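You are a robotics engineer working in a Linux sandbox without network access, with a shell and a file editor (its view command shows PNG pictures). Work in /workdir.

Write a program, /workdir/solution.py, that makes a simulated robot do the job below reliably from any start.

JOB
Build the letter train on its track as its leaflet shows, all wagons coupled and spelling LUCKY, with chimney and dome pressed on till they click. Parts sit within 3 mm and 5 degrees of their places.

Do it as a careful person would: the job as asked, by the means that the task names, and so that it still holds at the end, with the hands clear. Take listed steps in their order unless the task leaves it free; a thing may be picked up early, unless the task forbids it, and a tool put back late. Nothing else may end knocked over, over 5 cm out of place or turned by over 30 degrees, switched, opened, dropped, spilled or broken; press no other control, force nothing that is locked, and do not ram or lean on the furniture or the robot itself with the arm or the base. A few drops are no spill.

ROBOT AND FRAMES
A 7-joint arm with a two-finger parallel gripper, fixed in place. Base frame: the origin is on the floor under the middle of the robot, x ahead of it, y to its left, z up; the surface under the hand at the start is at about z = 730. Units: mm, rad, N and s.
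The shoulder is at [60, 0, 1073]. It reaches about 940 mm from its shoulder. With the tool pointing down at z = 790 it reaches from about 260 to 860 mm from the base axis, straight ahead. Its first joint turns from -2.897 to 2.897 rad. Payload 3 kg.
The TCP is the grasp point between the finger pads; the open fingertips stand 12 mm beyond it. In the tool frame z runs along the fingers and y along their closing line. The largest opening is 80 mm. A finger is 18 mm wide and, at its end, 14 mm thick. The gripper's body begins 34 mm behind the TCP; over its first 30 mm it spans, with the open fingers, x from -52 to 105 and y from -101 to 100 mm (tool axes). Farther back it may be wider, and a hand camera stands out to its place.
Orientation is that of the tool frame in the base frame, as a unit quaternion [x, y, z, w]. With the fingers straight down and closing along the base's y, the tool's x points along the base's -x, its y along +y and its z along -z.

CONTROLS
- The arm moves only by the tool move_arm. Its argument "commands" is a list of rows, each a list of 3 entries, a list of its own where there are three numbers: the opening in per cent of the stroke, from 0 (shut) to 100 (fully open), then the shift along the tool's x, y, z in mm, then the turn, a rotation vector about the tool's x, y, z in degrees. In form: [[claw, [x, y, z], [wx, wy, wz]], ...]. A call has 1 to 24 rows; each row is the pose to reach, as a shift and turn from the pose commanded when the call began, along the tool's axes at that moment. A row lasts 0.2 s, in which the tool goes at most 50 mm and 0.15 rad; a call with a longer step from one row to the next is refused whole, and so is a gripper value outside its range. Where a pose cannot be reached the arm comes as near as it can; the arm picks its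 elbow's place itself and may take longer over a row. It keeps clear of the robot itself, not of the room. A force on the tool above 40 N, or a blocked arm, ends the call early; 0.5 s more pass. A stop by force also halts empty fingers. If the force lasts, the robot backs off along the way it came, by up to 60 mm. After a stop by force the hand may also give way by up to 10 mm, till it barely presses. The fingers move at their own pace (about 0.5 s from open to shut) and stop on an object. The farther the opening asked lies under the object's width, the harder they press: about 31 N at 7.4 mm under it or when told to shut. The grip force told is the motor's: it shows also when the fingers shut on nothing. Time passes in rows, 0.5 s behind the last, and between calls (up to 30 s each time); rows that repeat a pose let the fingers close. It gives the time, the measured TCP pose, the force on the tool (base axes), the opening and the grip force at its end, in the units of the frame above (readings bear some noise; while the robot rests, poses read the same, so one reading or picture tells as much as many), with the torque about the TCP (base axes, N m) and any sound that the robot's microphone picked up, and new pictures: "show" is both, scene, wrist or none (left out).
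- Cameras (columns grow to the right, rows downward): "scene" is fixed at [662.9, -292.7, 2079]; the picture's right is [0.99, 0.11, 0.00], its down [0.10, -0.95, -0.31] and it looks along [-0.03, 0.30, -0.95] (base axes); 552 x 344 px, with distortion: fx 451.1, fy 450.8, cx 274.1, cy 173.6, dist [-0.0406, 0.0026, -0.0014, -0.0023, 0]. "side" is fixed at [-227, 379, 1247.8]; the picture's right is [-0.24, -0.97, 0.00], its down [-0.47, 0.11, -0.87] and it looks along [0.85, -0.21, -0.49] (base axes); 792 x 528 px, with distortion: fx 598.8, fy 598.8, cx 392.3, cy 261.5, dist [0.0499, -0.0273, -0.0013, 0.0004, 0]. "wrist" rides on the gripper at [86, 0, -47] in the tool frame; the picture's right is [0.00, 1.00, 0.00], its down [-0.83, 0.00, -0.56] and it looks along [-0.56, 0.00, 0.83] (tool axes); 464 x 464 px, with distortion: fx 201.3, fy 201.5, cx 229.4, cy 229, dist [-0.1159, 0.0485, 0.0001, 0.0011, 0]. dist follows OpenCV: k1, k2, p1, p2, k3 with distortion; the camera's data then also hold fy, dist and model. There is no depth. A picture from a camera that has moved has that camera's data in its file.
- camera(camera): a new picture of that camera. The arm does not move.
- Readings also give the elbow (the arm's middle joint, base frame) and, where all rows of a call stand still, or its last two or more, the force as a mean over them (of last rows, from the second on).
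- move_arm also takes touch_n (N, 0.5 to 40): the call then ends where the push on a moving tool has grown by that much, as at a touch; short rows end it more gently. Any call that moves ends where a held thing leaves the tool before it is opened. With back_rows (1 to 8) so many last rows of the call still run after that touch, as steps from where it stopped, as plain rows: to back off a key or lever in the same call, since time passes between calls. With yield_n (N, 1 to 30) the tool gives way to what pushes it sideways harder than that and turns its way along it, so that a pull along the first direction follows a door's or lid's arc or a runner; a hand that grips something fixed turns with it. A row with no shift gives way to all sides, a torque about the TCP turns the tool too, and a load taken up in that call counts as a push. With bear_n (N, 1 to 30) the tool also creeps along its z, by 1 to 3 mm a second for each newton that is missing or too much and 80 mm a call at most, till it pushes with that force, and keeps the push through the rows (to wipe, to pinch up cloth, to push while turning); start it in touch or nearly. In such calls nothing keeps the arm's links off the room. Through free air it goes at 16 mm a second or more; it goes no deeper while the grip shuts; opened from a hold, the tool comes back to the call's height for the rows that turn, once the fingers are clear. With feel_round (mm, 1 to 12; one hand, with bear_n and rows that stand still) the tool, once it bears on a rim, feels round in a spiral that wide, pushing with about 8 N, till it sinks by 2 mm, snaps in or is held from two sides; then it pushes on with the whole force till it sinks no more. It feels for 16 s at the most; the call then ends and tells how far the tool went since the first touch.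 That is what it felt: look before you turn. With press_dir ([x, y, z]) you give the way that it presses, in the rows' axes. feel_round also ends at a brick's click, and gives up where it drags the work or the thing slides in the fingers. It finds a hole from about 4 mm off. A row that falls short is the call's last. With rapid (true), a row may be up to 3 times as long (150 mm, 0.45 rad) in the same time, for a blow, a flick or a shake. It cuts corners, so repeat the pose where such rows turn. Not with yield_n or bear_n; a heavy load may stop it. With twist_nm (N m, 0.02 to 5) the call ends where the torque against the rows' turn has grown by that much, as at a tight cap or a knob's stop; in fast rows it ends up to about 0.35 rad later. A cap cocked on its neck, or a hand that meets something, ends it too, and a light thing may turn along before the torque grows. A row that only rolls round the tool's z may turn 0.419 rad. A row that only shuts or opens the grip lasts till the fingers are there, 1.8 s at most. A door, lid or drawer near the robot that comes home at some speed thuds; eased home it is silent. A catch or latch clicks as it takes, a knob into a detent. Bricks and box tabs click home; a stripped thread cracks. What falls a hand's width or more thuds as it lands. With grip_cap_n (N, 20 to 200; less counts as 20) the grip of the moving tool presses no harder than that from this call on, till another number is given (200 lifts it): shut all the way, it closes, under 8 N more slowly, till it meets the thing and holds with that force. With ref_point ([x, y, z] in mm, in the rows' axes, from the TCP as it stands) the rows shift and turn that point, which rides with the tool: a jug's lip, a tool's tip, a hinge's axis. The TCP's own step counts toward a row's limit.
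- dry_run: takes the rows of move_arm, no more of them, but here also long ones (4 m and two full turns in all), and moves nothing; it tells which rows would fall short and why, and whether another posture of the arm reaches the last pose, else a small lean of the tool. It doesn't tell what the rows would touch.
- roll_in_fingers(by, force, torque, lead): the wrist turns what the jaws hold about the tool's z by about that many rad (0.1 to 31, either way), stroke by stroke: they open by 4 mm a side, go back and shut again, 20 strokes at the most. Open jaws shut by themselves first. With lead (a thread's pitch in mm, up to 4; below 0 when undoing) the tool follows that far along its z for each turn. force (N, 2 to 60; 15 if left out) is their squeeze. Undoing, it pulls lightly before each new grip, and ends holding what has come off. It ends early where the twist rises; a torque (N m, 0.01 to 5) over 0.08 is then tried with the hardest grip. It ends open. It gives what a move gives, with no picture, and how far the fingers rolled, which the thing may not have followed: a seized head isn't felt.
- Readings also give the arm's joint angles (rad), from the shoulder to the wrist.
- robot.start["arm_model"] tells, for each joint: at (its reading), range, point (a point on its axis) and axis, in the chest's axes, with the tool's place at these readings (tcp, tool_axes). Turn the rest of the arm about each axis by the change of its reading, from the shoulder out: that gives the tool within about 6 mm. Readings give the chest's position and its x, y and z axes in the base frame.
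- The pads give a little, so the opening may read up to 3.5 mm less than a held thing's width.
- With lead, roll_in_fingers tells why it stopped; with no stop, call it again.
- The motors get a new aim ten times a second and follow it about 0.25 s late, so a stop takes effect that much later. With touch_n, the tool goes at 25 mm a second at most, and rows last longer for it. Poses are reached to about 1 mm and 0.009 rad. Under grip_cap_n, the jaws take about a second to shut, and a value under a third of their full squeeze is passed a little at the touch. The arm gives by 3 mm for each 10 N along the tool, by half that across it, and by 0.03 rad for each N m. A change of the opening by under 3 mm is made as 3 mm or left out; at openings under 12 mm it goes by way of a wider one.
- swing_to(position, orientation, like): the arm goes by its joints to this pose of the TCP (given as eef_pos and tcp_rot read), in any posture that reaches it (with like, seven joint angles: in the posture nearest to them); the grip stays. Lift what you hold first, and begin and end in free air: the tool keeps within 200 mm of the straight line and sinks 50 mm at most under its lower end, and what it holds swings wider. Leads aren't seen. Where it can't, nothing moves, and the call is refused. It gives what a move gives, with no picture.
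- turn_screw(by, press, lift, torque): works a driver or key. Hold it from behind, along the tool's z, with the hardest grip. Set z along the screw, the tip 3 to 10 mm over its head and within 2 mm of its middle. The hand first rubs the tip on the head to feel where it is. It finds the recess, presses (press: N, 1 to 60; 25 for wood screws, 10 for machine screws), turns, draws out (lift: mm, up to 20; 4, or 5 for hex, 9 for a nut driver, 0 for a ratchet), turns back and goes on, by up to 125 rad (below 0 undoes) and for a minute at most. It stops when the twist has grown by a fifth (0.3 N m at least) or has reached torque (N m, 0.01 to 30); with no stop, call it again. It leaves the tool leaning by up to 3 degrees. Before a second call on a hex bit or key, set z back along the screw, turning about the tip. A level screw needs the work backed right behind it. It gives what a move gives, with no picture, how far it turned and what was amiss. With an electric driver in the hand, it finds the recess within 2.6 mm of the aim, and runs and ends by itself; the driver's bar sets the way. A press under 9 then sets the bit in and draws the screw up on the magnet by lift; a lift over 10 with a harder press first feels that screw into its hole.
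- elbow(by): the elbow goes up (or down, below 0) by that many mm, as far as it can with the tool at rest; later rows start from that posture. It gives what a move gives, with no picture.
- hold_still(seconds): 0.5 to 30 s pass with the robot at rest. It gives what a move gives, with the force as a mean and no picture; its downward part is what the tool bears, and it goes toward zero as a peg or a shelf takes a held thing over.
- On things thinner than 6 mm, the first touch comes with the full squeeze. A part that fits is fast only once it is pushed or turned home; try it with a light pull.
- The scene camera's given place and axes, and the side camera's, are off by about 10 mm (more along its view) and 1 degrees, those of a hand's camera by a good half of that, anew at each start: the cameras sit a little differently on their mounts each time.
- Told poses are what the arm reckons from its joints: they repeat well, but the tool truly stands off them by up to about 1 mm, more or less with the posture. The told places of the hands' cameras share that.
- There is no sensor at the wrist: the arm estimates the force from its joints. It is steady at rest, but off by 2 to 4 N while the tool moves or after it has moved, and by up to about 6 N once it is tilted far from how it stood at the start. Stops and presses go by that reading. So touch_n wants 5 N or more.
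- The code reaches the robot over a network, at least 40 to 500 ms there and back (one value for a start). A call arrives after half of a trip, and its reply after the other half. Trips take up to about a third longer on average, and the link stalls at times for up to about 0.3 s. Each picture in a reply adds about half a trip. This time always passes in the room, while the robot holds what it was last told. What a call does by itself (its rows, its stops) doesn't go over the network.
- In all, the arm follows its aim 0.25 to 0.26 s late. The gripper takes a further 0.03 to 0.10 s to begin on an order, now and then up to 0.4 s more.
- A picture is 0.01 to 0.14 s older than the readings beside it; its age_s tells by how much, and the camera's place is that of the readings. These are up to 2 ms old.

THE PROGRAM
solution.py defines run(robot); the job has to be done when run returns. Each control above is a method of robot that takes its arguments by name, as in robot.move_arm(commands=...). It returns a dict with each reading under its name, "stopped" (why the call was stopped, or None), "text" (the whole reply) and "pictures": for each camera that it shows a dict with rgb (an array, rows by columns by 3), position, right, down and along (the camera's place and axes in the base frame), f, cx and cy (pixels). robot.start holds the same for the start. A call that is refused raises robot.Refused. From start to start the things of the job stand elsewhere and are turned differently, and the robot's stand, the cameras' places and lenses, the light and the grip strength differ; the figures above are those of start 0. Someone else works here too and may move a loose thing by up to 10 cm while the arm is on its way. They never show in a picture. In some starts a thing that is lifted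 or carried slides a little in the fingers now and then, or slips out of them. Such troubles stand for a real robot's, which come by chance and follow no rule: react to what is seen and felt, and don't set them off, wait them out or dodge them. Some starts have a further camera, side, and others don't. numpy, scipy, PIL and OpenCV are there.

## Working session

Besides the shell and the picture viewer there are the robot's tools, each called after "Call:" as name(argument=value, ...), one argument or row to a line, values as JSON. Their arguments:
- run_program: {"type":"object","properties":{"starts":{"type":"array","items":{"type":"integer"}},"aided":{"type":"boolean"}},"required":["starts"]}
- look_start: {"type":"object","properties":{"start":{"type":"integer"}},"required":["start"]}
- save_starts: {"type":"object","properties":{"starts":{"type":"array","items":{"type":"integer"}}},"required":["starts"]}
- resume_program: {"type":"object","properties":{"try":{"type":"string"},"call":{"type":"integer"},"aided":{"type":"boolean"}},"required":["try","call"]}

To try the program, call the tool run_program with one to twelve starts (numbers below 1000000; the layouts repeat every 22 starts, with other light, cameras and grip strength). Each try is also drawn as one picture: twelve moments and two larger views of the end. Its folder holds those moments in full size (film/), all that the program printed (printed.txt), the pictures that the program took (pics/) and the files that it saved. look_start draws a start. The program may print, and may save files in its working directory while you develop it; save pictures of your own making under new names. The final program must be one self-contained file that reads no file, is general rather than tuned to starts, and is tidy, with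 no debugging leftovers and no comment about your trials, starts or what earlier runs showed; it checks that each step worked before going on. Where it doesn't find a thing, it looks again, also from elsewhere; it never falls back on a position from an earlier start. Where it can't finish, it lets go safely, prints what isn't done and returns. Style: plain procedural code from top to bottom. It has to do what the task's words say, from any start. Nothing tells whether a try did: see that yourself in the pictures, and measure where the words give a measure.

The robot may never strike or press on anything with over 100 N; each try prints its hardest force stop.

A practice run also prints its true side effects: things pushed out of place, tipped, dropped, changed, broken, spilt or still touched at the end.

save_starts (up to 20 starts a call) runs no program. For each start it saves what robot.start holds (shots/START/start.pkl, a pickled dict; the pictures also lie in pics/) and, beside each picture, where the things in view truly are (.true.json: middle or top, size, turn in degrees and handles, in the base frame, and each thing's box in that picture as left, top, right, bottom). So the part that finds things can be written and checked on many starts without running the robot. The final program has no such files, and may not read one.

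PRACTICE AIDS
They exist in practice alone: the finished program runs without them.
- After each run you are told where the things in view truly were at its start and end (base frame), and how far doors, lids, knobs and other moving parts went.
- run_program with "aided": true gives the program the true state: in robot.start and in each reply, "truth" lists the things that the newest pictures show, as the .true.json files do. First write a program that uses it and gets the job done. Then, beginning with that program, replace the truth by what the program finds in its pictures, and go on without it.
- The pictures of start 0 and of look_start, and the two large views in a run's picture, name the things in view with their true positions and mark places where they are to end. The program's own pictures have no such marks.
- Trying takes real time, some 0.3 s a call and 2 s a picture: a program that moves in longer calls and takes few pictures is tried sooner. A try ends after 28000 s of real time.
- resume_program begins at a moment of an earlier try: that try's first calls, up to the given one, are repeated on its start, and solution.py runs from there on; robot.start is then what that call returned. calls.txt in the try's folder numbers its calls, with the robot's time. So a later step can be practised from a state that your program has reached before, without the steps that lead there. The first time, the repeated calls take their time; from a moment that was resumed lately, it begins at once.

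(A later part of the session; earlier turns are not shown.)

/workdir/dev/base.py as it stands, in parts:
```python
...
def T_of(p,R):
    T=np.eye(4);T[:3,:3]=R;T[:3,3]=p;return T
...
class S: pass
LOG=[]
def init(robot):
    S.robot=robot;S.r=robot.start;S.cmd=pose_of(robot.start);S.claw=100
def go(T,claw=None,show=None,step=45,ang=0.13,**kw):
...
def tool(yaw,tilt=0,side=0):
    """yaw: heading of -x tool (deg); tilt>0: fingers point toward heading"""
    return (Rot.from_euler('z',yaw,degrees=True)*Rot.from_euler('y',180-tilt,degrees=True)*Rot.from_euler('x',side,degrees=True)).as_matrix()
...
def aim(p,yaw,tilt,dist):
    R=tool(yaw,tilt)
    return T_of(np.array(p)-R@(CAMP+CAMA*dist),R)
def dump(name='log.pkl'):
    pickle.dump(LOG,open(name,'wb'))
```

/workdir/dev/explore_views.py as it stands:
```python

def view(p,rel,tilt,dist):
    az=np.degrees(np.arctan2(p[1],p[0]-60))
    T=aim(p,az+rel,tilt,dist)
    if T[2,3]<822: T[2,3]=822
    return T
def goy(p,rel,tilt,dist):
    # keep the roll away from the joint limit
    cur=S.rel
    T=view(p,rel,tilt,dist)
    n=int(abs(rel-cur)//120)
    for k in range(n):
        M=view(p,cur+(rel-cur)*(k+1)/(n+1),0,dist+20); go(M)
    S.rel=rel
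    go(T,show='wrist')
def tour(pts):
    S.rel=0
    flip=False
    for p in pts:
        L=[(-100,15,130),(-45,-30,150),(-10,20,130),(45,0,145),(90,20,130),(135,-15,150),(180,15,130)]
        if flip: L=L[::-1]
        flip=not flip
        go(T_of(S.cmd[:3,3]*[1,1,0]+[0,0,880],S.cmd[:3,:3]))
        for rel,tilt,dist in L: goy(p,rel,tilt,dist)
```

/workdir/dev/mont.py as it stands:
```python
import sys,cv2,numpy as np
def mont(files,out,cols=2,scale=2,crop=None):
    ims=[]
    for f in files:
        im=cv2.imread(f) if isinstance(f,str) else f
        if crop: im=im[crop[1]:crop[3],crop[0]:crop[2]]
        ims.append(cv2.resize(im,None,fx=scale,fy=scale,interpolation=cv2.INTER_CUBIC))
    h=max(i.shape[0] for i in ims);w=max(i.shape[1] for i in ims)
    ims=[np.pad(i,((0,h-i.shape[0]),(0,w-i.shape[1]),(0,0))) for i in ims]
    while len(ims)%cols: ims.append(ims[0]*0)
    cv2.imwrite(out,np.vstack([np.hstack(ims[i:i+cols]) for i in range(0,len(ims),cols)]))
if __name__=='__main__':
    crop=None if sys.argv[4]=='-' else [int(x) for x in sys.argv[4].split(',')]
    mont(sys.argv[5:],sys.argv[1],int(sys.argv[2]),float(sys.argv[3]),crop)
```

Call:
run_program(
  starts=[0],
  aided=true,
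)

```text
start 0: the program ran to its end; ended at 203 s after 73 calls; force stops 0; side effects: none; picture: runs/005_start0/film.png
truly, at the start (base frame, mm): display track middle [670.0, 273.0, 753.0], turned -45.0 degrees; engine chassis middle [236.0, 323.0, 755.0], turned 170.0 degrees; engine boiler middle [357.0, 422.0, 765.0], turned -45.0 degrees; engine cab middle [429.0, 349.0, 768.0], turned -45.0 degrees; cab roof middle [492.0, 286.0, 749.0], turned -45.0 degrees; train wagon middle [535.0, 65.0, 761.0], turned 20.0 degrees; red letter middle [720.0, 27.0, 768.0], turned -42.0 degrees; train wagon middle [603.0, 10.0, 761.0], turned 48.0 degrees; orange letter middle [943.0, -62.0, 761.0], turned 32.0 degrees; train wagon middle [658.0, -40.0, 761.0], turned 48.0 degrees; yellow letter middle [895.0, -2.0, 761.0], turned 4.0 degrees; train wagon middle [714.0, -91.0, 761.0], turned 48.0 degrees; green letter middle [616.0, 122.0, 768.0], turned -42.0 degrees; train wagon middle [767.0, -171.0, 761.0], turned 31.0 degrees; purple letter middle [668.0, 74.0, 768.0], turned -42.0 degrees; engine chimney middle [272.0, 415.0, 756.0], turned 165.0 degrees
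truly, at the end (base frame, mm): display track middle [670.0, 273.0, 753.0], turned -45.0 degrees; engine chassis middle [236.0, 323.0, 755.0], turned 170.0 degrees; engine boiler middle [357.0, 422.0, 765.0], turned -45.0 degrees; engine cab middle [429.0, 349.0, 768.0], turned -45.0 degrees; cab roof middle [492.0, 286.0, 749.0], turned -45.0 degrees; train wagon middle [535.0, 65.0, 761.0], turned 20.0 degrees; red letter middle [720.0, 27.0, 768.0], turned -42.0 degrees; train wagon middle [603.0, 10.0, 761.0], turned 48.0 degrees; orange letter middle [943.0, -62.0, 761.0], turned 32.0 degrees; train wagon middle [658.0, -40.0, 761.0], turned 48.0 degrees; yellow letter middle [895.0, -2.0, 761.0], turned 4.0 degrees; train wagon middle [714.0, -91.0, 761.0], turned 48.0 degrees; green letter middle [616.0, 122.0, 768.0], turned -42.0 degrees; train wagon middle [767.0, -171.0, 761.0], turned 31.0 degrees; purple letter middle [668.0, 74.0, 768.0], turned -42.0 degrees; engine chimney middle [272.0, 415.0, 756.0], turned 165.0 degrees
.0] 157.7
go [262. 313. 822.] err [-0.05 -0.17 -0.4 ] [ 0.05 -0.02 -0.1 ] [ 0.13  0.22  0.82  2.63 -0.28  0.65 -2.94] [0.2, 0.9, 1.0] 159.5
go [239. 305. 834.] err [-0.16 -0.07  0.25] [0.1  0.26 0.03] [ 0.32  0.03  0.59  2.84 -1.21  0.2  -1.26] [0.4, 1.1, 1.4] 162.6
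go [267. 305. 822.] err [-0.43 -0.05  0.9 ] [0.02 0.07 0.06] [ 0.01  0.16  0.89  2.75  0.62  0.39 -2.26] [0.0, -1.2, 1.7] 165.5
go [259. 314. 833.] err [ 0.08 -0.34  0.12] [0.22 0.27 0.15] [ 0.39  0.06  0.59  2.81 -0.13  0.29 -0.68] [0.6, 0.5, 1.2] 168.3
go [254. 304. 822.] err [ 0.34 -0.3  -0.02] [-0.03 -0.37 -0.02] [ 1.5   0.18 -0.44  3.    0.04 -0.36  0.22] [0.2, 0.9, -0.4] 171.4
go [299. 318. 826.] err [0.1  0.42 0.26] [ 0.2  -0.01 -0.02] [0.6  0.27 0.22 2.42 0.29 0.91 0.38] [-0.1, -1.8, 0.2] 174.8
go [258. 312. 822.] err [ 0.12 -0.37 -0.24] [ 0.04 -0.33  0.04] [ 2.49  0.42 -1.22  2.76  0.42  0.39  1.62] [0.6, 0.8, 1.4] 179.6
STOP t: 181.0
eef_pos: [257.9, 312.4, 867.6]
tcp_rot: [0.363, 0.923, -0.048, 0.123]
contact_force: [1.3, 0.8, 1.1]
ft_torque: [-0.17, 0.17, -0.16]
width: 80.1
finger_force: 0.0
joint angles: [2.852, 0.442, -1.611, 2.766, 0.394, 0.536, 1.609]
elbow: [-43.0, 117.0, 1359.9]
out of reach, approached as far as the arm can: row 2 (row 2: the arm would meet the robot's body; short by 12.0 mm and 0.0 rad)
joints allow a turn about the tool's z of: [0.0, -5.236]
chest position: [-0.0, -0.1, 1073.0]
chest axes: [[1.0, 0.0, 0.0001], [0.0, 1.0, 0.0], [-0.0001, 0.0, 1.0]]
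go [258. 312. 880.] err [ 0.  0. -0.] [-0.  0. -0.] [ 2.85  0.44 -1.61  2.77  0.39  0.54  1.61] [1.3, 0.8, 1.1] 181.0
go [498. 446. 822.] err [ 0.73 -0.43  0.53] [-0.03  0.25 -0.17] [ 1.62  0.87 -0.85  1.85  0.52  0.8   1.52] [0.9, 2.0, 1.9] 183.7
go [540. 443. 826.] err [ 0.31 -0.33  0.27] [ 0.07  0.16 -0.02] [ 0.94  0.94 -0.4   1.3   0.62  1.46  0.38] [1.0, -0.2, 1.2] 187.2
go [493. 438. 822.] err [ 0.18  0.48 -0.39] [-0.14 -0.    0.23] [ 1.22  0.58 -0.35  2.15  0.61  0.13 -0.25] [0.9, 1.3, 1.0] 190.4
go [500. 448. 833.] err [0.01 0.28 0.12] [-0.08 -0.08  0.03] [ 1.04  0.59 -0.26  1.91  0.24  0.67 -0.94] [-0.1, 1.3, 0.5] 193.4
go [506. 437. 822.] err [-0.48  0.17  0.49] [-0.15  0.01 -0.03] [ 0.62  0.61  0.1   1.88  0.44  0.73 -2.  ] [1.1, 0.5, 1.5] 196.2
go [478. 443. 834.] err [-1.21 -0.68 -0.55] [ 0.31 -0.07  0.12] [ 1.    0.5  -0.18  2.11 -0.3   0.37 -2.02] [-0.6, -0.3, 0.7] 199.2
go [502. 445. 822.] err [-0.62 -0.98  0.06] [ 0.17 -0.1  -0.15] [ 0.64  0.71  0.18  1.66 -0.13  1.04 -3.06] [0.3, 1.6, 1.6] 202.3
```

```bash
cd /workdir; grep -c . runs/005_start0/printed.txt; grep -n "STOP\|out of reach" runs/005_start0/printed.txt; python3 - <<'E'
import pickle,cv2,numpy as np,sys
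sys.path.insert(0,'dev')
from mont import mont
L=pickle.load(open('runs/005_start0/log.pkl','rb'))
print(len(L),L[0].keys(),L[0]['pictures']['wrist'].keys())
ims=[r['pictures']['wrist']['rgb'][:,:,::-1] for r in L]
mont([ims[i][140:320,140:320] for i in [0,1,2,3,4,6,7,8,9,10,11,13,14,15,16,18]],'/tmp/a.png',4,2.5)
mont([ims[i][140:320,140:320] for i in [21,23,25,26,28,30,31,32,35,36,37,39,42,44,49,51]],'/tmp/b.png',4,2.5)
E
```

```text
86
66:STOP t: 181.0
75:out of reach, approached as far as the arm can: row 2 (row 2: the arm would meet the robot's body; short by 12.0 mm and 0.0 rad)
63 dict_keys(['stopped', 'text', 't', 'eef_pos', 'tcp_rot', 'contact_force', 'mean force', 'ft_torque', 'width', 'finger_force', 'joint angles', 'elbow', "joints allow a turn about the tool's z of", 'chest position', 'chest axes', 'truth', 'pictures']) dict_keys(['position', 'right', 'down', 'along', 'f', 'cx', 'cy', 'fy', 'dist', 'model', 'age_s', 'rgb'])
```

View /tmp/a.png

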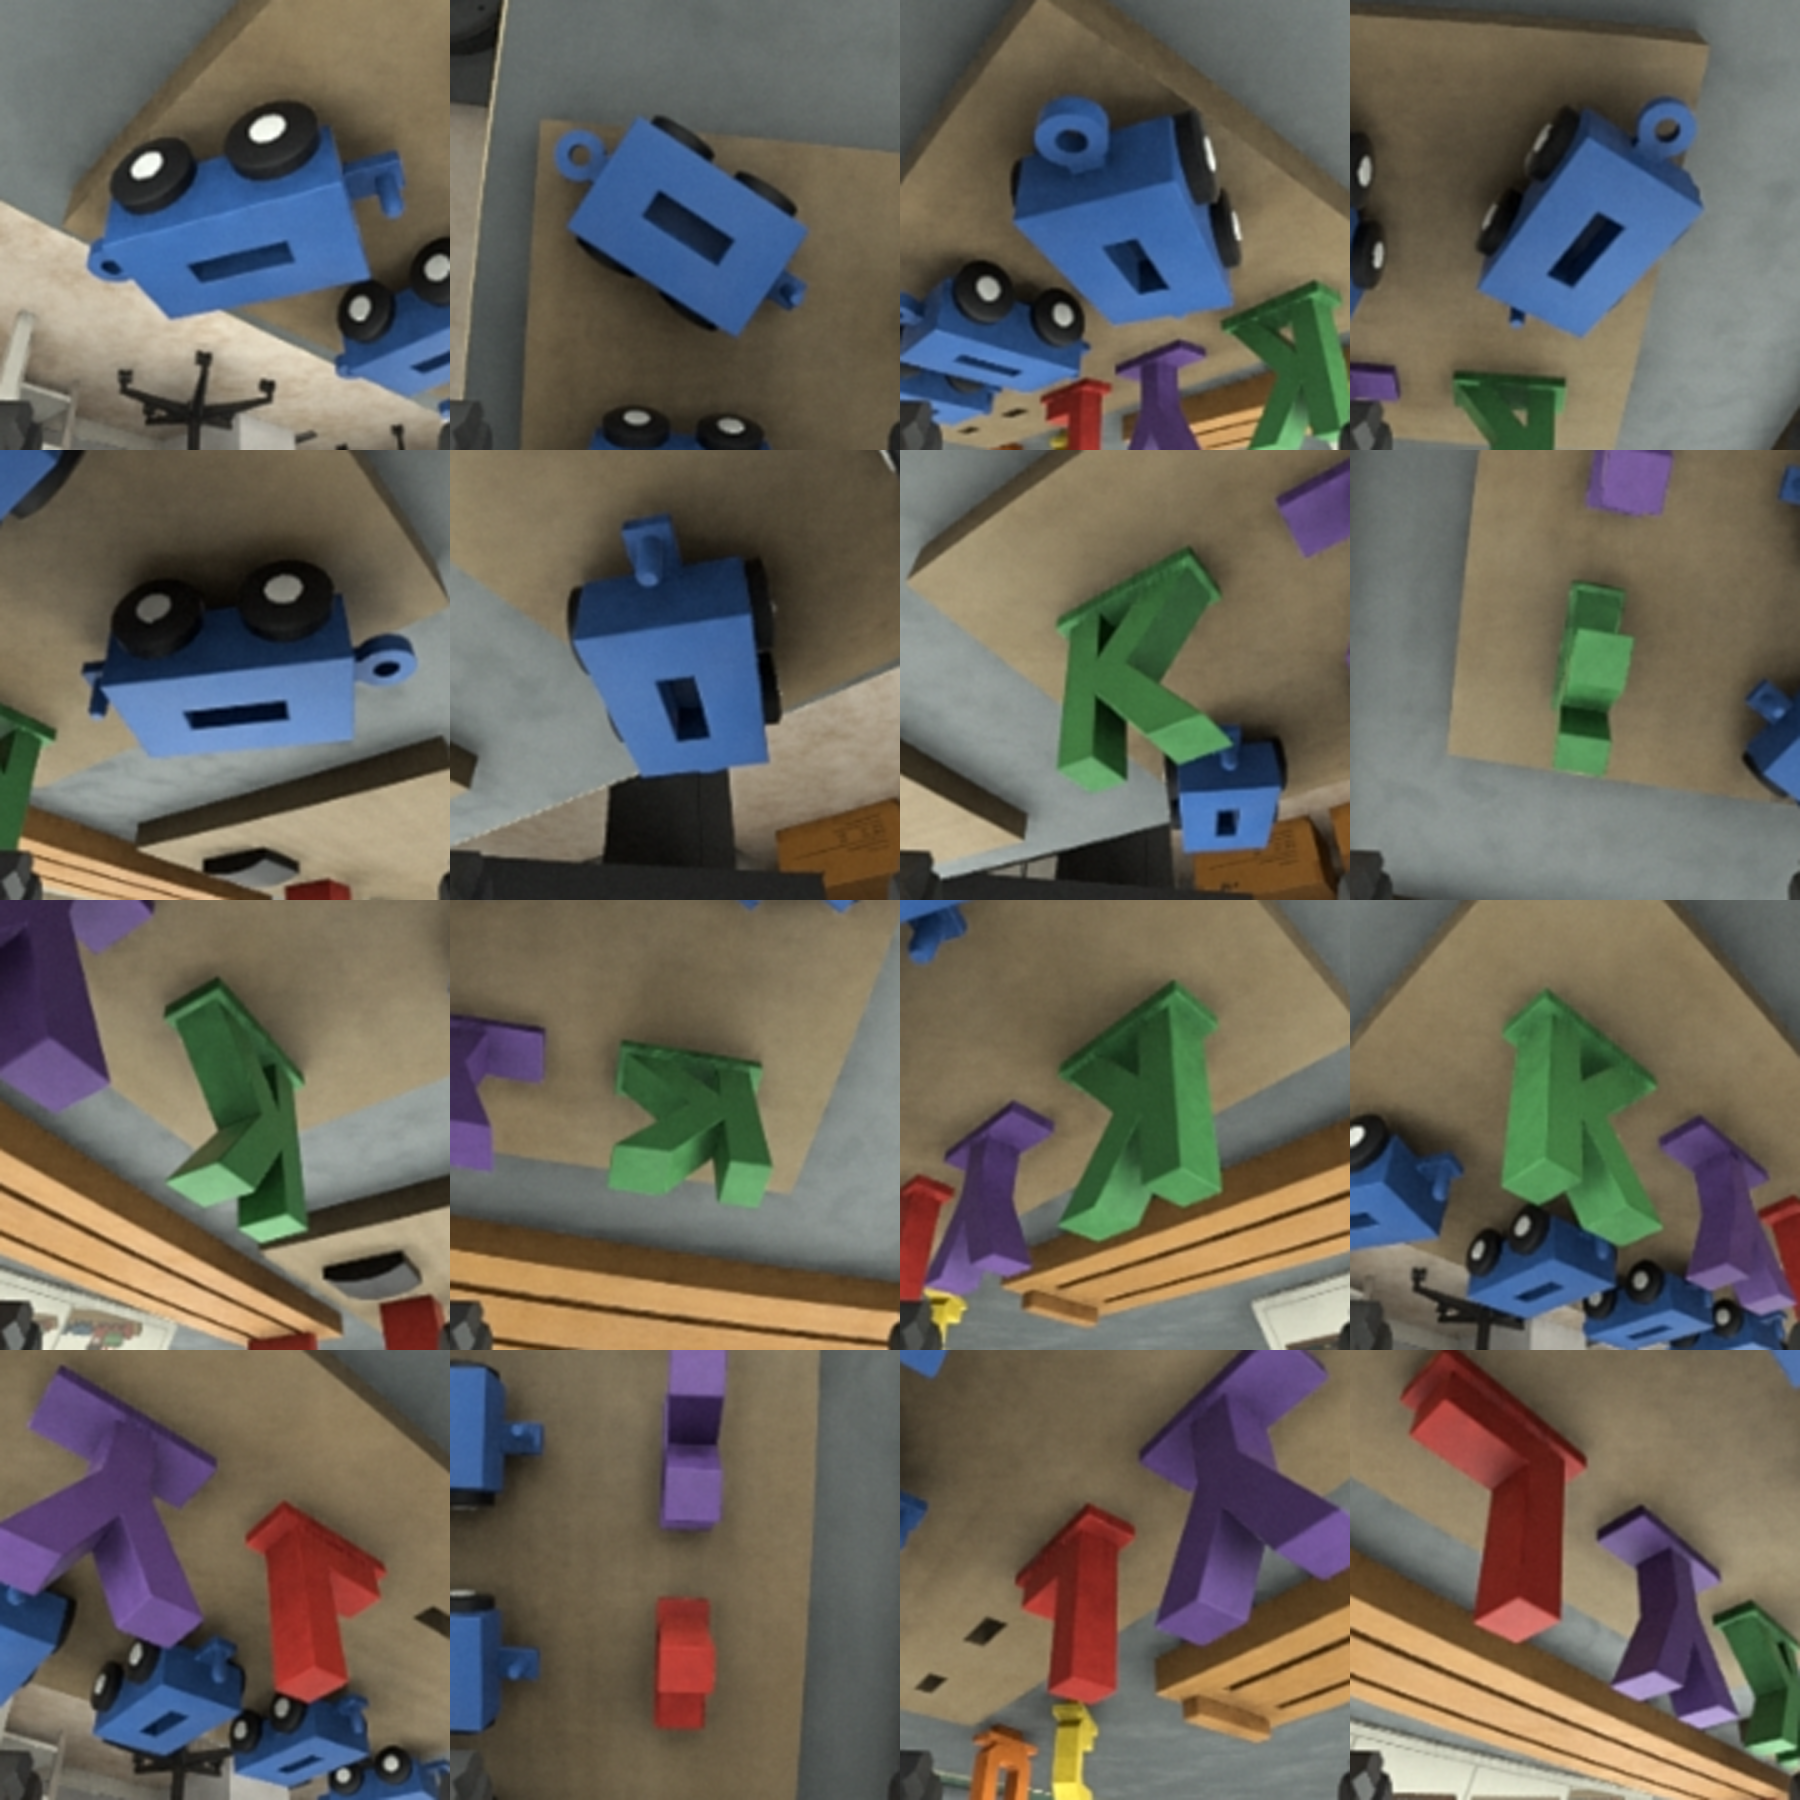

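View /tmp/b.png

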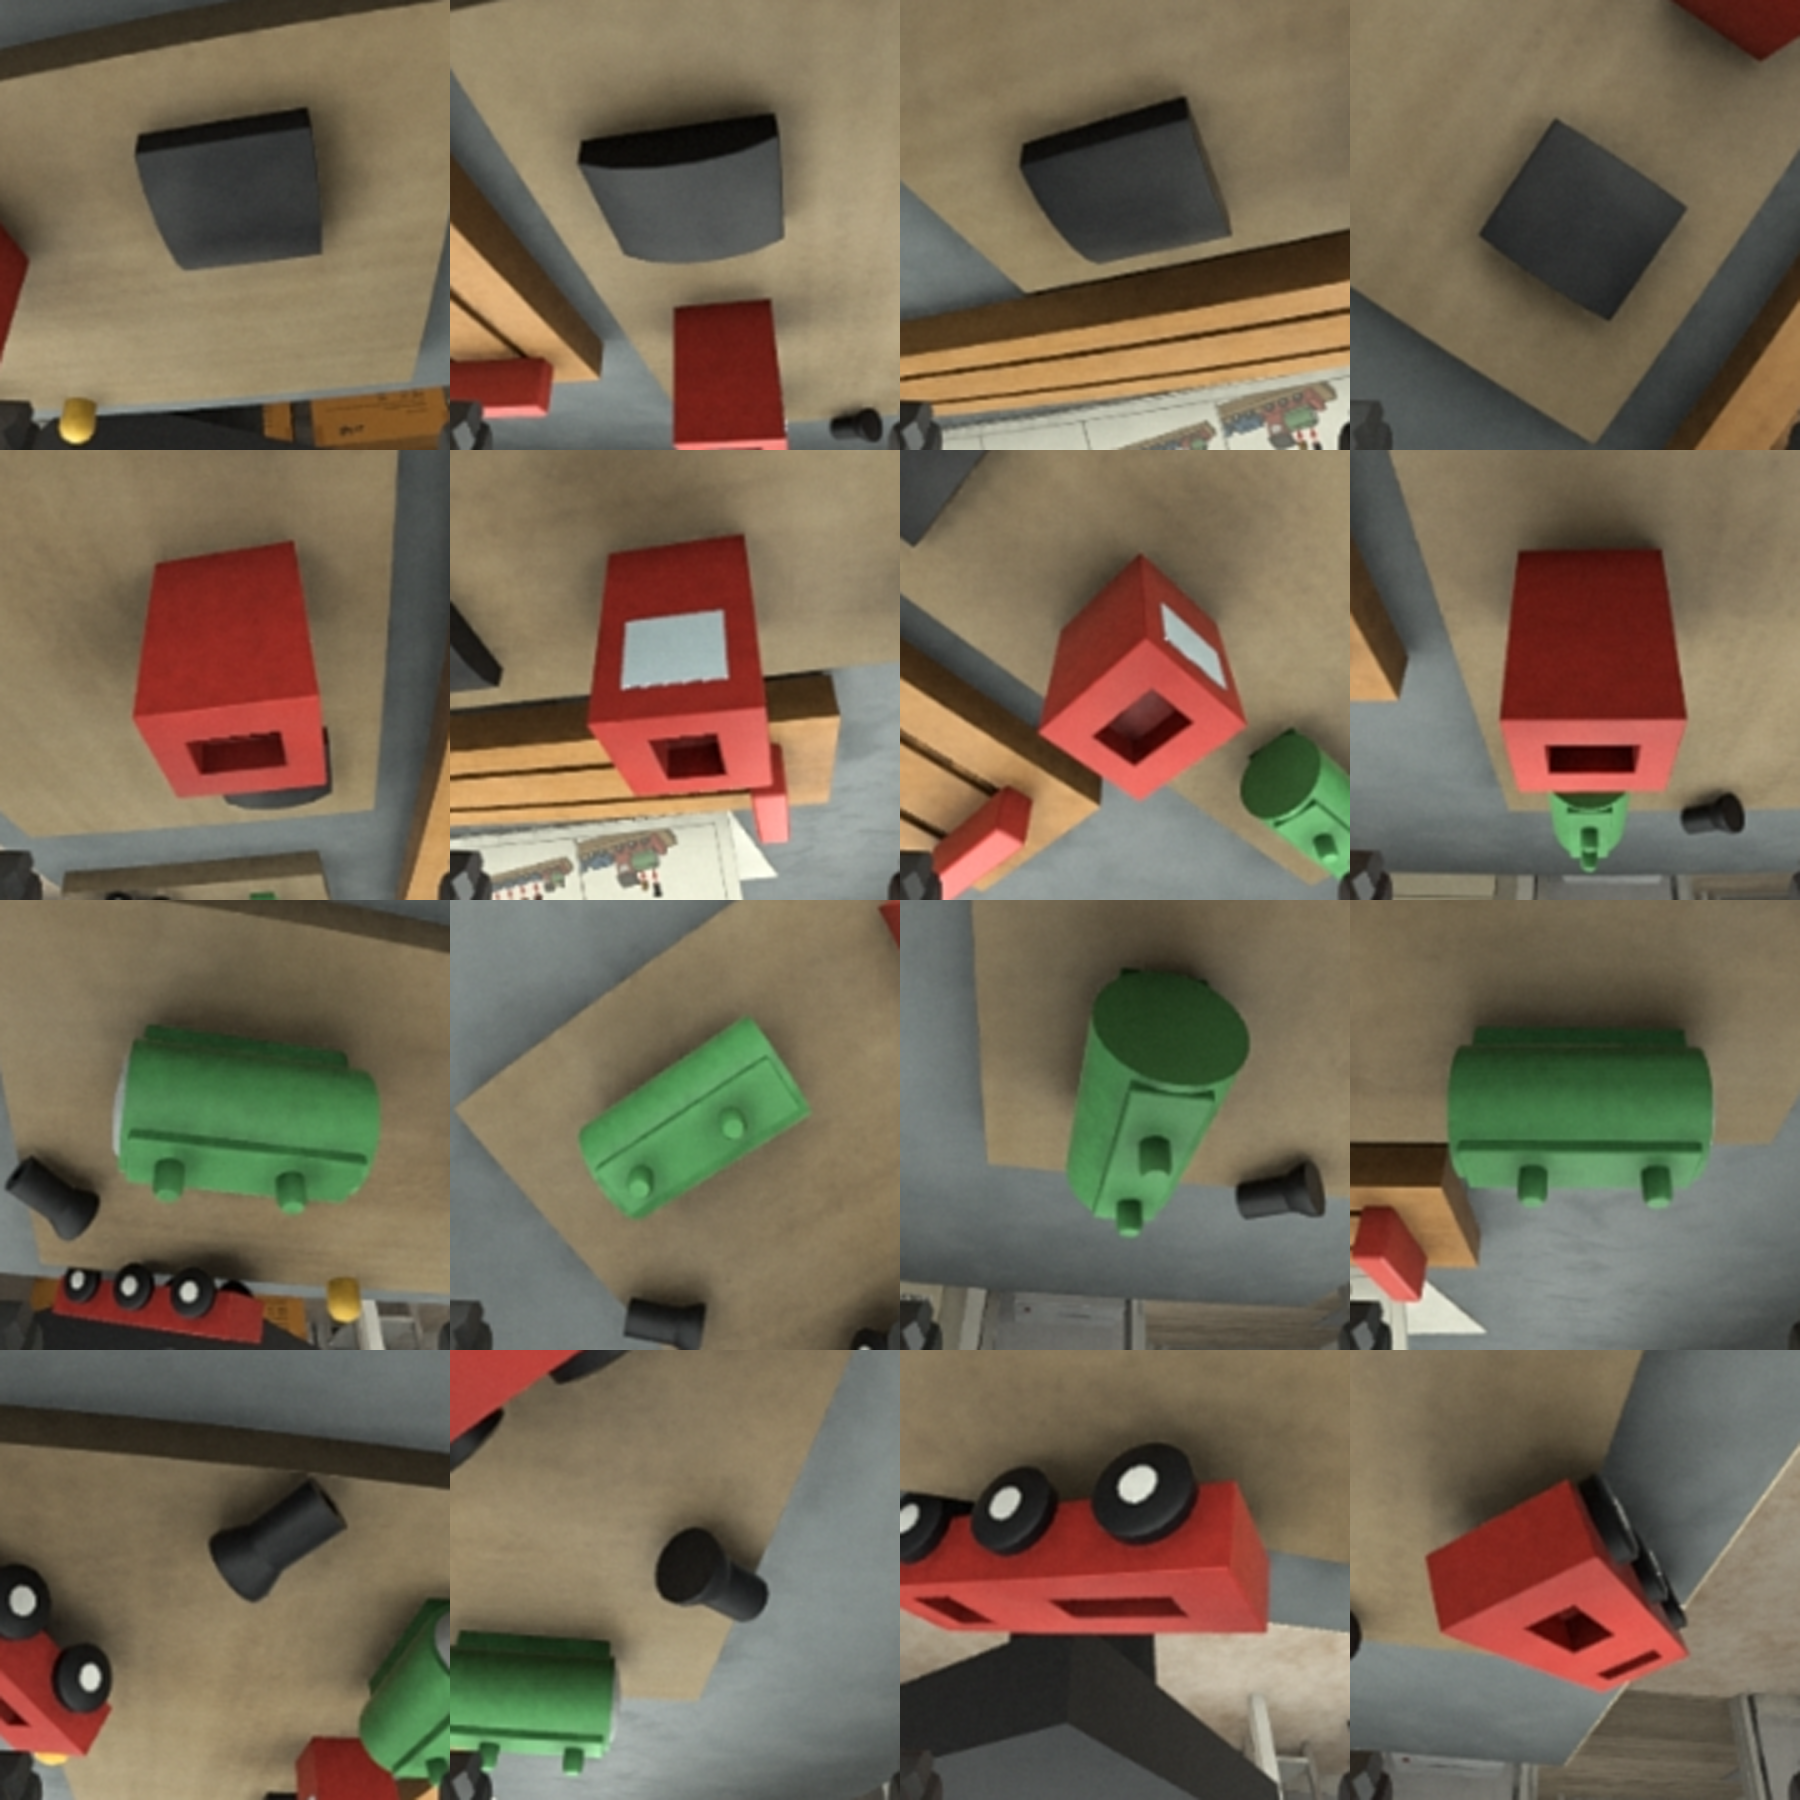

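```bash
cd /workdir; cat > dev/siftcal.py <<'E'
import pickle,cv2,numpy as np,sys
from scipy.spatial.transform import Rotation as Rot
from scipy.optimize import least_squares
def camT(p):
    T=np.eye(4);T[:3,:3]=np.c_[p['right'],p['down'],p['along']];T[:3,3]=p['position']
    u,_,v=np.linalg.svd(T[:3,:3]);T[:3,:3]=u@v;return T
def dT(x):
    T=np.eye(4);T[:3,:3]=Rot.from_rotvec(x[3:]).as_matrix();T[:3,3]=x[:3];return T
def calib(L):
    sift=cv2.SIFT_create(contrastThreshold=0.02);F=[]
    for r in L:
        p=r['pictures']['wrist'];g=cv2.cvtColor(p['rgb'],cv2.COLOR_RGB2GRAY)
        m=np.ones(g.shape,np.uint8);m[290:,:175]=0;m[290:,300:]=0;m[420:]=0
        k,d=sift.detectAndCompute(g,m)
        K=np.array([[p['f'],0,p['cx']],[0,p['fy'],p['cy']],[0,0,1]])
        x=cv2.undistortPointsIter(np.array([q.pt for q in k])[:,None]-0.25,K,p['dist'],None,None,(3,50,1e-9))[:,0]
        x=np.c_[x,np.ones(len(x))];F.append((x/np.linalg.norm(x,axis=1)[:,None],d,camT(p)))
    M=[];bf=cv2.BFMatcher()
    for i in range(len(F)):
        for j in range(i):
            if np.linalg.norm(F[i][2][:3,3]-F[j][2][:3,3])<40: continue
            m=[(a.queryIdx,a.trainIdx) for a,b in bf.knnMatch(F[i][1],F[j][1],k=2) if a.distance<.65*b.distance]
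            if len(m)>8: m=np.array(m);M.append((i,j,F[i][0][m[:,0]],F[j][0][m[:,1]]))
    def res(x):
        H=dT(x);T=[f[2]@H for f in F];o=[]
        for i,j,a,b in M:
            A=a@T[i][:3,:3].T;B=b@T[j][:3,:3].T;t=T[i][:3,3]-T[j][:3,3];t=t/np.linalg.norm(t)
            na=np.cross(t,A);nb=np.cross(t,B)
            o.append((na*B).sum(1)/np.sqrt((na**2).sum(1)+(nb**2).sum(1))*201)
        return np.concatenate(o)
    x=np.zeros(6)
    for s in (5,1,.4):
        x=least_squares(res,x,loss='cauchy',f_scale=s,x_scale=[1,1,1,.005,.005,.005]).x
    r=res(x);print(len(M),len(r),np.median(abs(r)),x[:3].round(2),np.degrees(x[3:]).round(3))
    return x
if __name__=='__main__':
    L=pickle.load(open(sys.argv[1],'rb'))
    for r in L[:3]:
        T=np.eye(4);T[:3,:3]=Rot.from_quat(r['tcp_rot']).as_matrix();T[:3,3]=r['eef_pos']
        print((np.linalg.inv(T)@camT(r['pictures']['wrist']))[:3].round(4).tolist())
    print(r['eef_pos'],r['tcp_rot'],r['joint angles'],r['pictures']['wrist']['position'],r['pictures']['wrist']['right'])
    calib(L);calib(L[::2]);calib(L[1::2])
E
time python3 dev/siftcal.py runs/005_start0/log.pkl
```

```text
[[-0.0011, -0.8273, -0.5618, 85.7153], [1.0, -0.0001, -0.0017, 0.141], [0.0013, -0.5618, 0.8273, -47.284]]
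[[0.0001, -0.8277, -0.5612, 85.4983], [1.0, -0.0011, 0.0018, -0.1204], [-0.0021, -0.5612, 0.8277, -47.759]]
[[-0.0013, -0.8266, -0.5628, 85.6655], [1.0, -0.0015, -0.0001, -0.4684], [-0.0008, -0.5628, 0.8266, -47.2086]]
[526.4, 65.6, 823.3] [0.019, 0.985, -0.004, 0.174] [0.466, 0.305, -0.33, 2.67, -0.157, -0.164, 0.367] [429.8  68.9 838.3] [ 3.980e-02  9.992e-01 -1.000e-04]
343 5163 14.153149913023015 [-3.51 -0.03  2.23] [ 0.239  0.122 -0.214]
75 1075 16.522603340533532 [-2.88 -0.24  2.11] [ 0.139 -0.038 -0.111]
92 1255 20.03592809178764 [-3.47  0.25  2.03] [ 0.285  0.097 -0.185]
real	0m13.442s
user	0m19.173s
sys	0m1.138s
```

```bash
cd /workdir; python3 dev/mont.py /tmp/a.png 6 0.66 - shots/{0,1,2,3,4,5,6,7,8,9,10,11,12,13,14,15,16,17,18,19,20,21}/pics/000_wrist.png; which gcc g++ clang; python3 -c "import numba" ; pip list 2>/dev/null | head -30; free -g
```

```text
               total        used        free      shared  buff/cache   available
Mem:               3           0           3           0           0           3
Swap:              0           0           0which: no gcc in (/usr/local/sbin:/usr/local/bin:/usr/sbin:/usr/bin:/sbin:/bin)
which: no g++ in (/usr/local/sbin:/usr/local/bin:/usr/sbin:/usr/bin:/sbin:/bin)
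which: no clang in (/usr/local/sbin:/usr/local/bin:/usr/sbin:/usr/bin:/sbin:/bin)
Traceback (most recent call last):
  File "<string>", line 1, in <module>
    import numba
ModuleNotFoundError: No module named 'numba'
```

View /tmp/a.png

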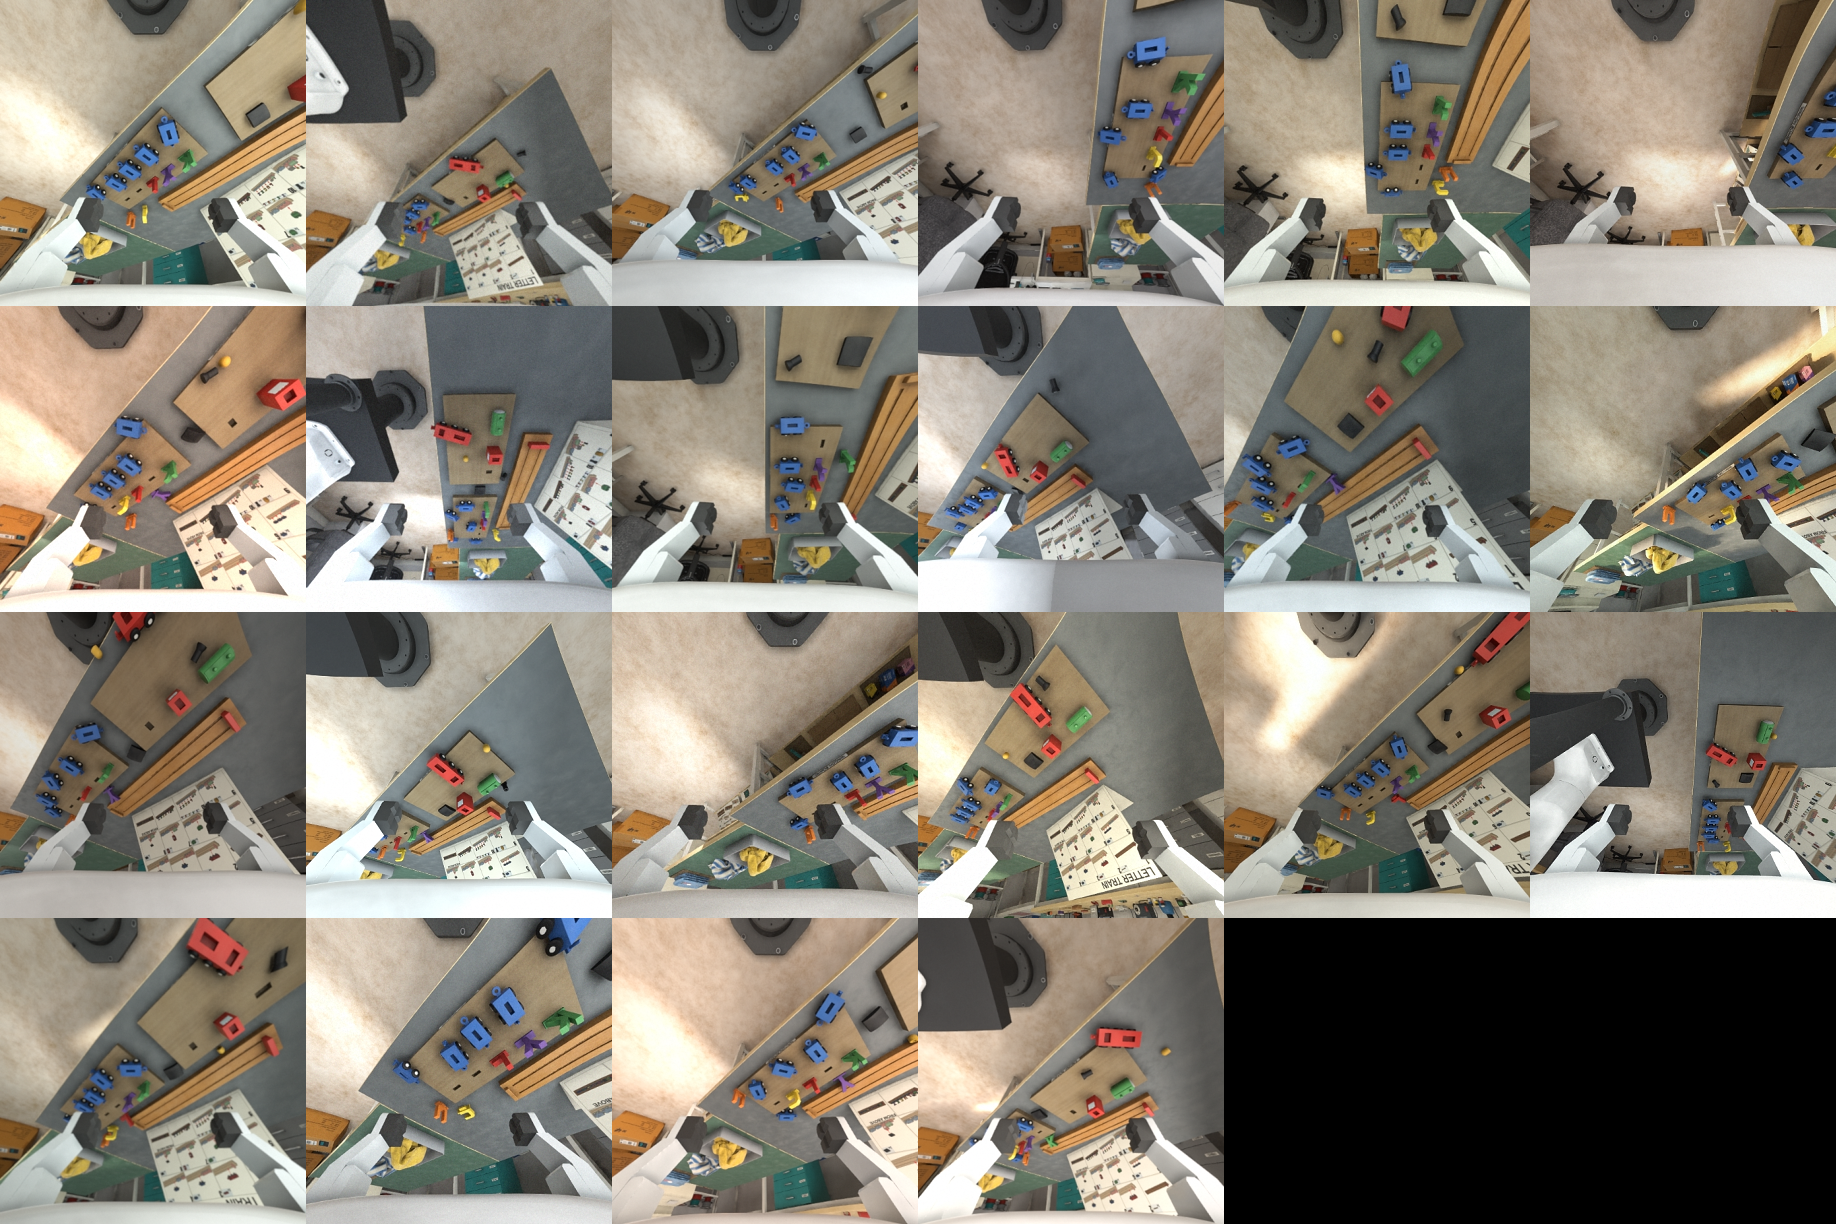

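```bash
cd /workdir; python3 - <<'E'
import pickle,numpy as np,sys
sys.path.insert(0,'dev')
from siftcal import *
for s in range(22):
    r=pickle.load(open(f'shots/{s}/start.pkl','rb'))
    T=np.eye(4);T[:3,:3]=Rot.from_quat(r['tcp_rot']).as_matrix();T[:3,3]=r['eef_pos']
    C=np.linalg.inv(T)@camT(r['pictures']['wrist'])
    print(s,C[:3,3].round(1),C[:3,2].round(3),C[:3,0].round(3), r['pictures']['side']['position'])
# dome places from the scene picture
for s in (5,12,13,18,20,21,19,10):
    r=pickle.load(open(f'shots/{s}/start.pkl','rb'));p=r['pictures']['scene']
    h=cv2.cvtColor(p['rgb'],cv2.COLOR_RGB2HSV)
    m=((h[...,0]>=17)&(h[...,0]<=25)&(h[...,1]>150)&(h[...,2]>120)).astype(np.uint8)
    n,l,st,c=cv2.connectedComponentsWithStats(m)
    o=[]
    for k in range(1,n):
        if 12<st[k,4]<70 and max(st[k,2:4])<11:
            v=p['right']*(c[k,0]-p['cx'])/p['f']+p['down']*(c[k,1]-p['cy'])/p['f']+p['along']
            o.append((p['position']+v*(750-p['position'][2])/v[2])[:2].round().tolist())
    print(s,o)
E
```

```text
0 [ 85.4  -0.3 -47.6] [-0.564  0.     0.826] [-0.001  1.    -0.   ] [-227.   379.  1247.8]
1 [ 86.    0.1 -47.2] [-0.563 -0.     0.827] [0.001 1.    0.001] [-631.8  644.  1204.1]
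2 [ 85.6   0.3 -47.3] [-0.563 -0.001  0.827] [-0.001  1.     0.001] [ 621.6 -702.5 1082.7]
3 [ 86.    0.4 -47.6] [-0.562  0.001  0.827] [ 0.001  1.    -0.001] [-533.8  245.5 1104. ]
4 [ 86.2   0.3 -47.5] [-0.565  0.     0.825] [-0.001  1.    -0.001] [1117.5  447.4 1229.5]
5 [ 85.7   0.  -47. ] [-0.563  0.     0.826] [-0.  1. -0.] [ 898.5 -120.8 1106.3]
6 [ 85.3   0.1 -47.4] [-0.56  -0.003  0.828] [-0.001  1.     0.002] [ 707.7 -567.1 1066.6]
7 [ 86.   -0.1 -47.2] [-0.563  0.001  0.826] [0.001 1.    0.   ] [-889.6  208.3 1121.1]
8 [ 86.1   0.  -47.3] [-0.564 -0.001  0.826] [-0.001  1.     0.   ] [-469.8  221.1 1181.8]
9 [ 86.  -0. -47.] [-0.562 -0.001  0.827] [-0.001  1.     0.001] [  602.2 -1164.7  1120.6]
10 [ 86.1   0.1 -47.4] [-0.563  0.     0.826] [-0.001  1.    -0.001] [ 571.1 -716.1 1182.9]
11 [ 85.6  -0.2 -47.4] [-0.562 -0.001  0.827] [-0.     1.     0.001] [ -89.8  712.7 1052.8]
12 [ 85.8   0.2 -47.1] [-0.562  0.001  0.827] [ 0.002  1.    -0.   ] [ 430.9 -653.2 1273.8]
13 [ 85.7   0.2 -47.5] [-0.561  0.001  0.828] [ 0.001  1.    -0.   ] [-127.   592.3 1138.6]
14 [ 85.7   0.1 -47.5] [-0.561  0.001  0.828] [ 0.     1.    -0.001] [ 743.1 -601.8 1235.6]
15 [ 85.6  -0.2 -47.5] [-0.561 -0.     0.828] [0.    1.    0.001] [-257.2  632.  1063.7]
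16 [ 86.3   0.  -47.5] [-0.563  0.001  0.826] [-0.001  1.    -0.001] [1092.6 -413.2 1139. ]
17 [ 85.9   0.4 -47.2] [-0.563 -0.     0.827] [0. 1. 0.] [-545.9  196.5 1142.4]
18 [ 85.9   0.1 -47.3] [-0.562 -0.001  0.827] [-0.001  1.     0.   ] [-233.2  790.9 1147.8]
19 [ 85.4   0.1 -47.2] [-0.562  0.002  0.827] [ 0.001  1.    -0.002] [-602.4  723.  1401. ]
20 [ 85.4  -0.4 -47.2] [-0.562 -0.     0.827] [-0.001  1.     0.   ] [-393.8  369.  1130.1]
21 [ 86.4   0.  -47.1] [-0.564  0.002  0.826] [ 0.     1.    -0.002] [ 653.1 -609.6 1217.3]
5 [[174.0, 487.0]]
12 []
13 [[1196.0, -159.0], [934.0, 105.0]]
18 []
20 [[713.0, 60.0], [520.0, 368.0]]
21 [[234.0, 603.0]]
19 []
10 [[876.0, -103.0]]
```

```bash
cd /workdir; cat > dev/explore2.py <<'E'
def tourfar(pts):
    for p in pts:
        az=np.degrees(np.arctan2(p[1],p[0]-60))
        go(T_of(S.cmd[:3,3]*[1,1,0]+[0,0,880],S.cmd[:3,:3]))
        for rel,tilt,dist in [(-60,5,150),(-25,25,130),(0,0,130),(25,25,130),(60,5,150)]:
            T=aim(p,az+rel,tilt,dist);T[2,3]=max(T[2,3],815)
            go(T,show='wrist')
def run(robot):
    init(robot)
    x=round(robot.start['eef_pos'][0])
    go(T_of(S.cmd[:3,3]*[1,1,0]+[0,0,950],tool(np.degrees(np.arctan2(S.cmd[1,3],S.cmd[0,3]-60)))))
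    if x==469: # 20
        tour([(711,-116,760),(707,64,775),(650,223,750),(520,368,740),(457,247,740)])
    if x==433: tour([(302,670,746)])
    if x==449:
        tour([(136,437,744),(174,487,755),(-86,471,761),(-86,471,761)][:3])
        tour([(555,595,770)])
    if x==414:
        tourfar([(855,-95,738),(751,-178,760)])
    if x==154:
        tour([(234,603,738),(655,291,750)])
        tour([(720,290,750)])
    if x==245:
        p=robot.start['pictures']['side']
        c=p['position']+p['along']*420; c[2]=max(c[2],900)
        head=np.degrees(np.arctan2(p['along'][1],p['along'][0]))
        print(c,head)
        for d in (180,90,135):
            go(T_of(c,tool(head+d)))
            r=robot.camera(camera='side');r.update({k:S.r[k] for k in ('eef_pos','tcp_rot','joint angles','width')});LOG.append(r)
        go(T_of([450,250,900],tool(0)))
        for claw in (100,75,50,25,0):
            go(S.cmd,claw=claw);go(S.cmd,show='wrist');print(S.r['text'])
        # is the track loose?
        t=[q for q in robot.start['truth'] if q['name']=='display track'][0]
        a=np.radians(t['yaw']);u=np.array([np.cos(a),np.sin(a),0]);b=np.array(t['centre'])-u*246
        b[2]=850;go(T_of(b,tool(t['yaw']+90)),claw=50,show='wrist')
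        b[2]=770;go(T_of(b,tool(t['yaw']+90)),show='wrist')
        go(S.cmd,claw=0);print(S.r['text'])
        for k in range(3):
            b-=u*4;go(T_of(b,tool(t['yaw']+90)),touch_n=20);print(S.r['text'])
        go(S.cmd,claw=50)
        b[2]=850;go(T_of(b,tool(t['yaw']+90)),claw=50,show='wrist')
    dump()
E
cat dev/base.py dev/explore_views.py dev/explore2.py > solution.py
```

```text
(no output)
```

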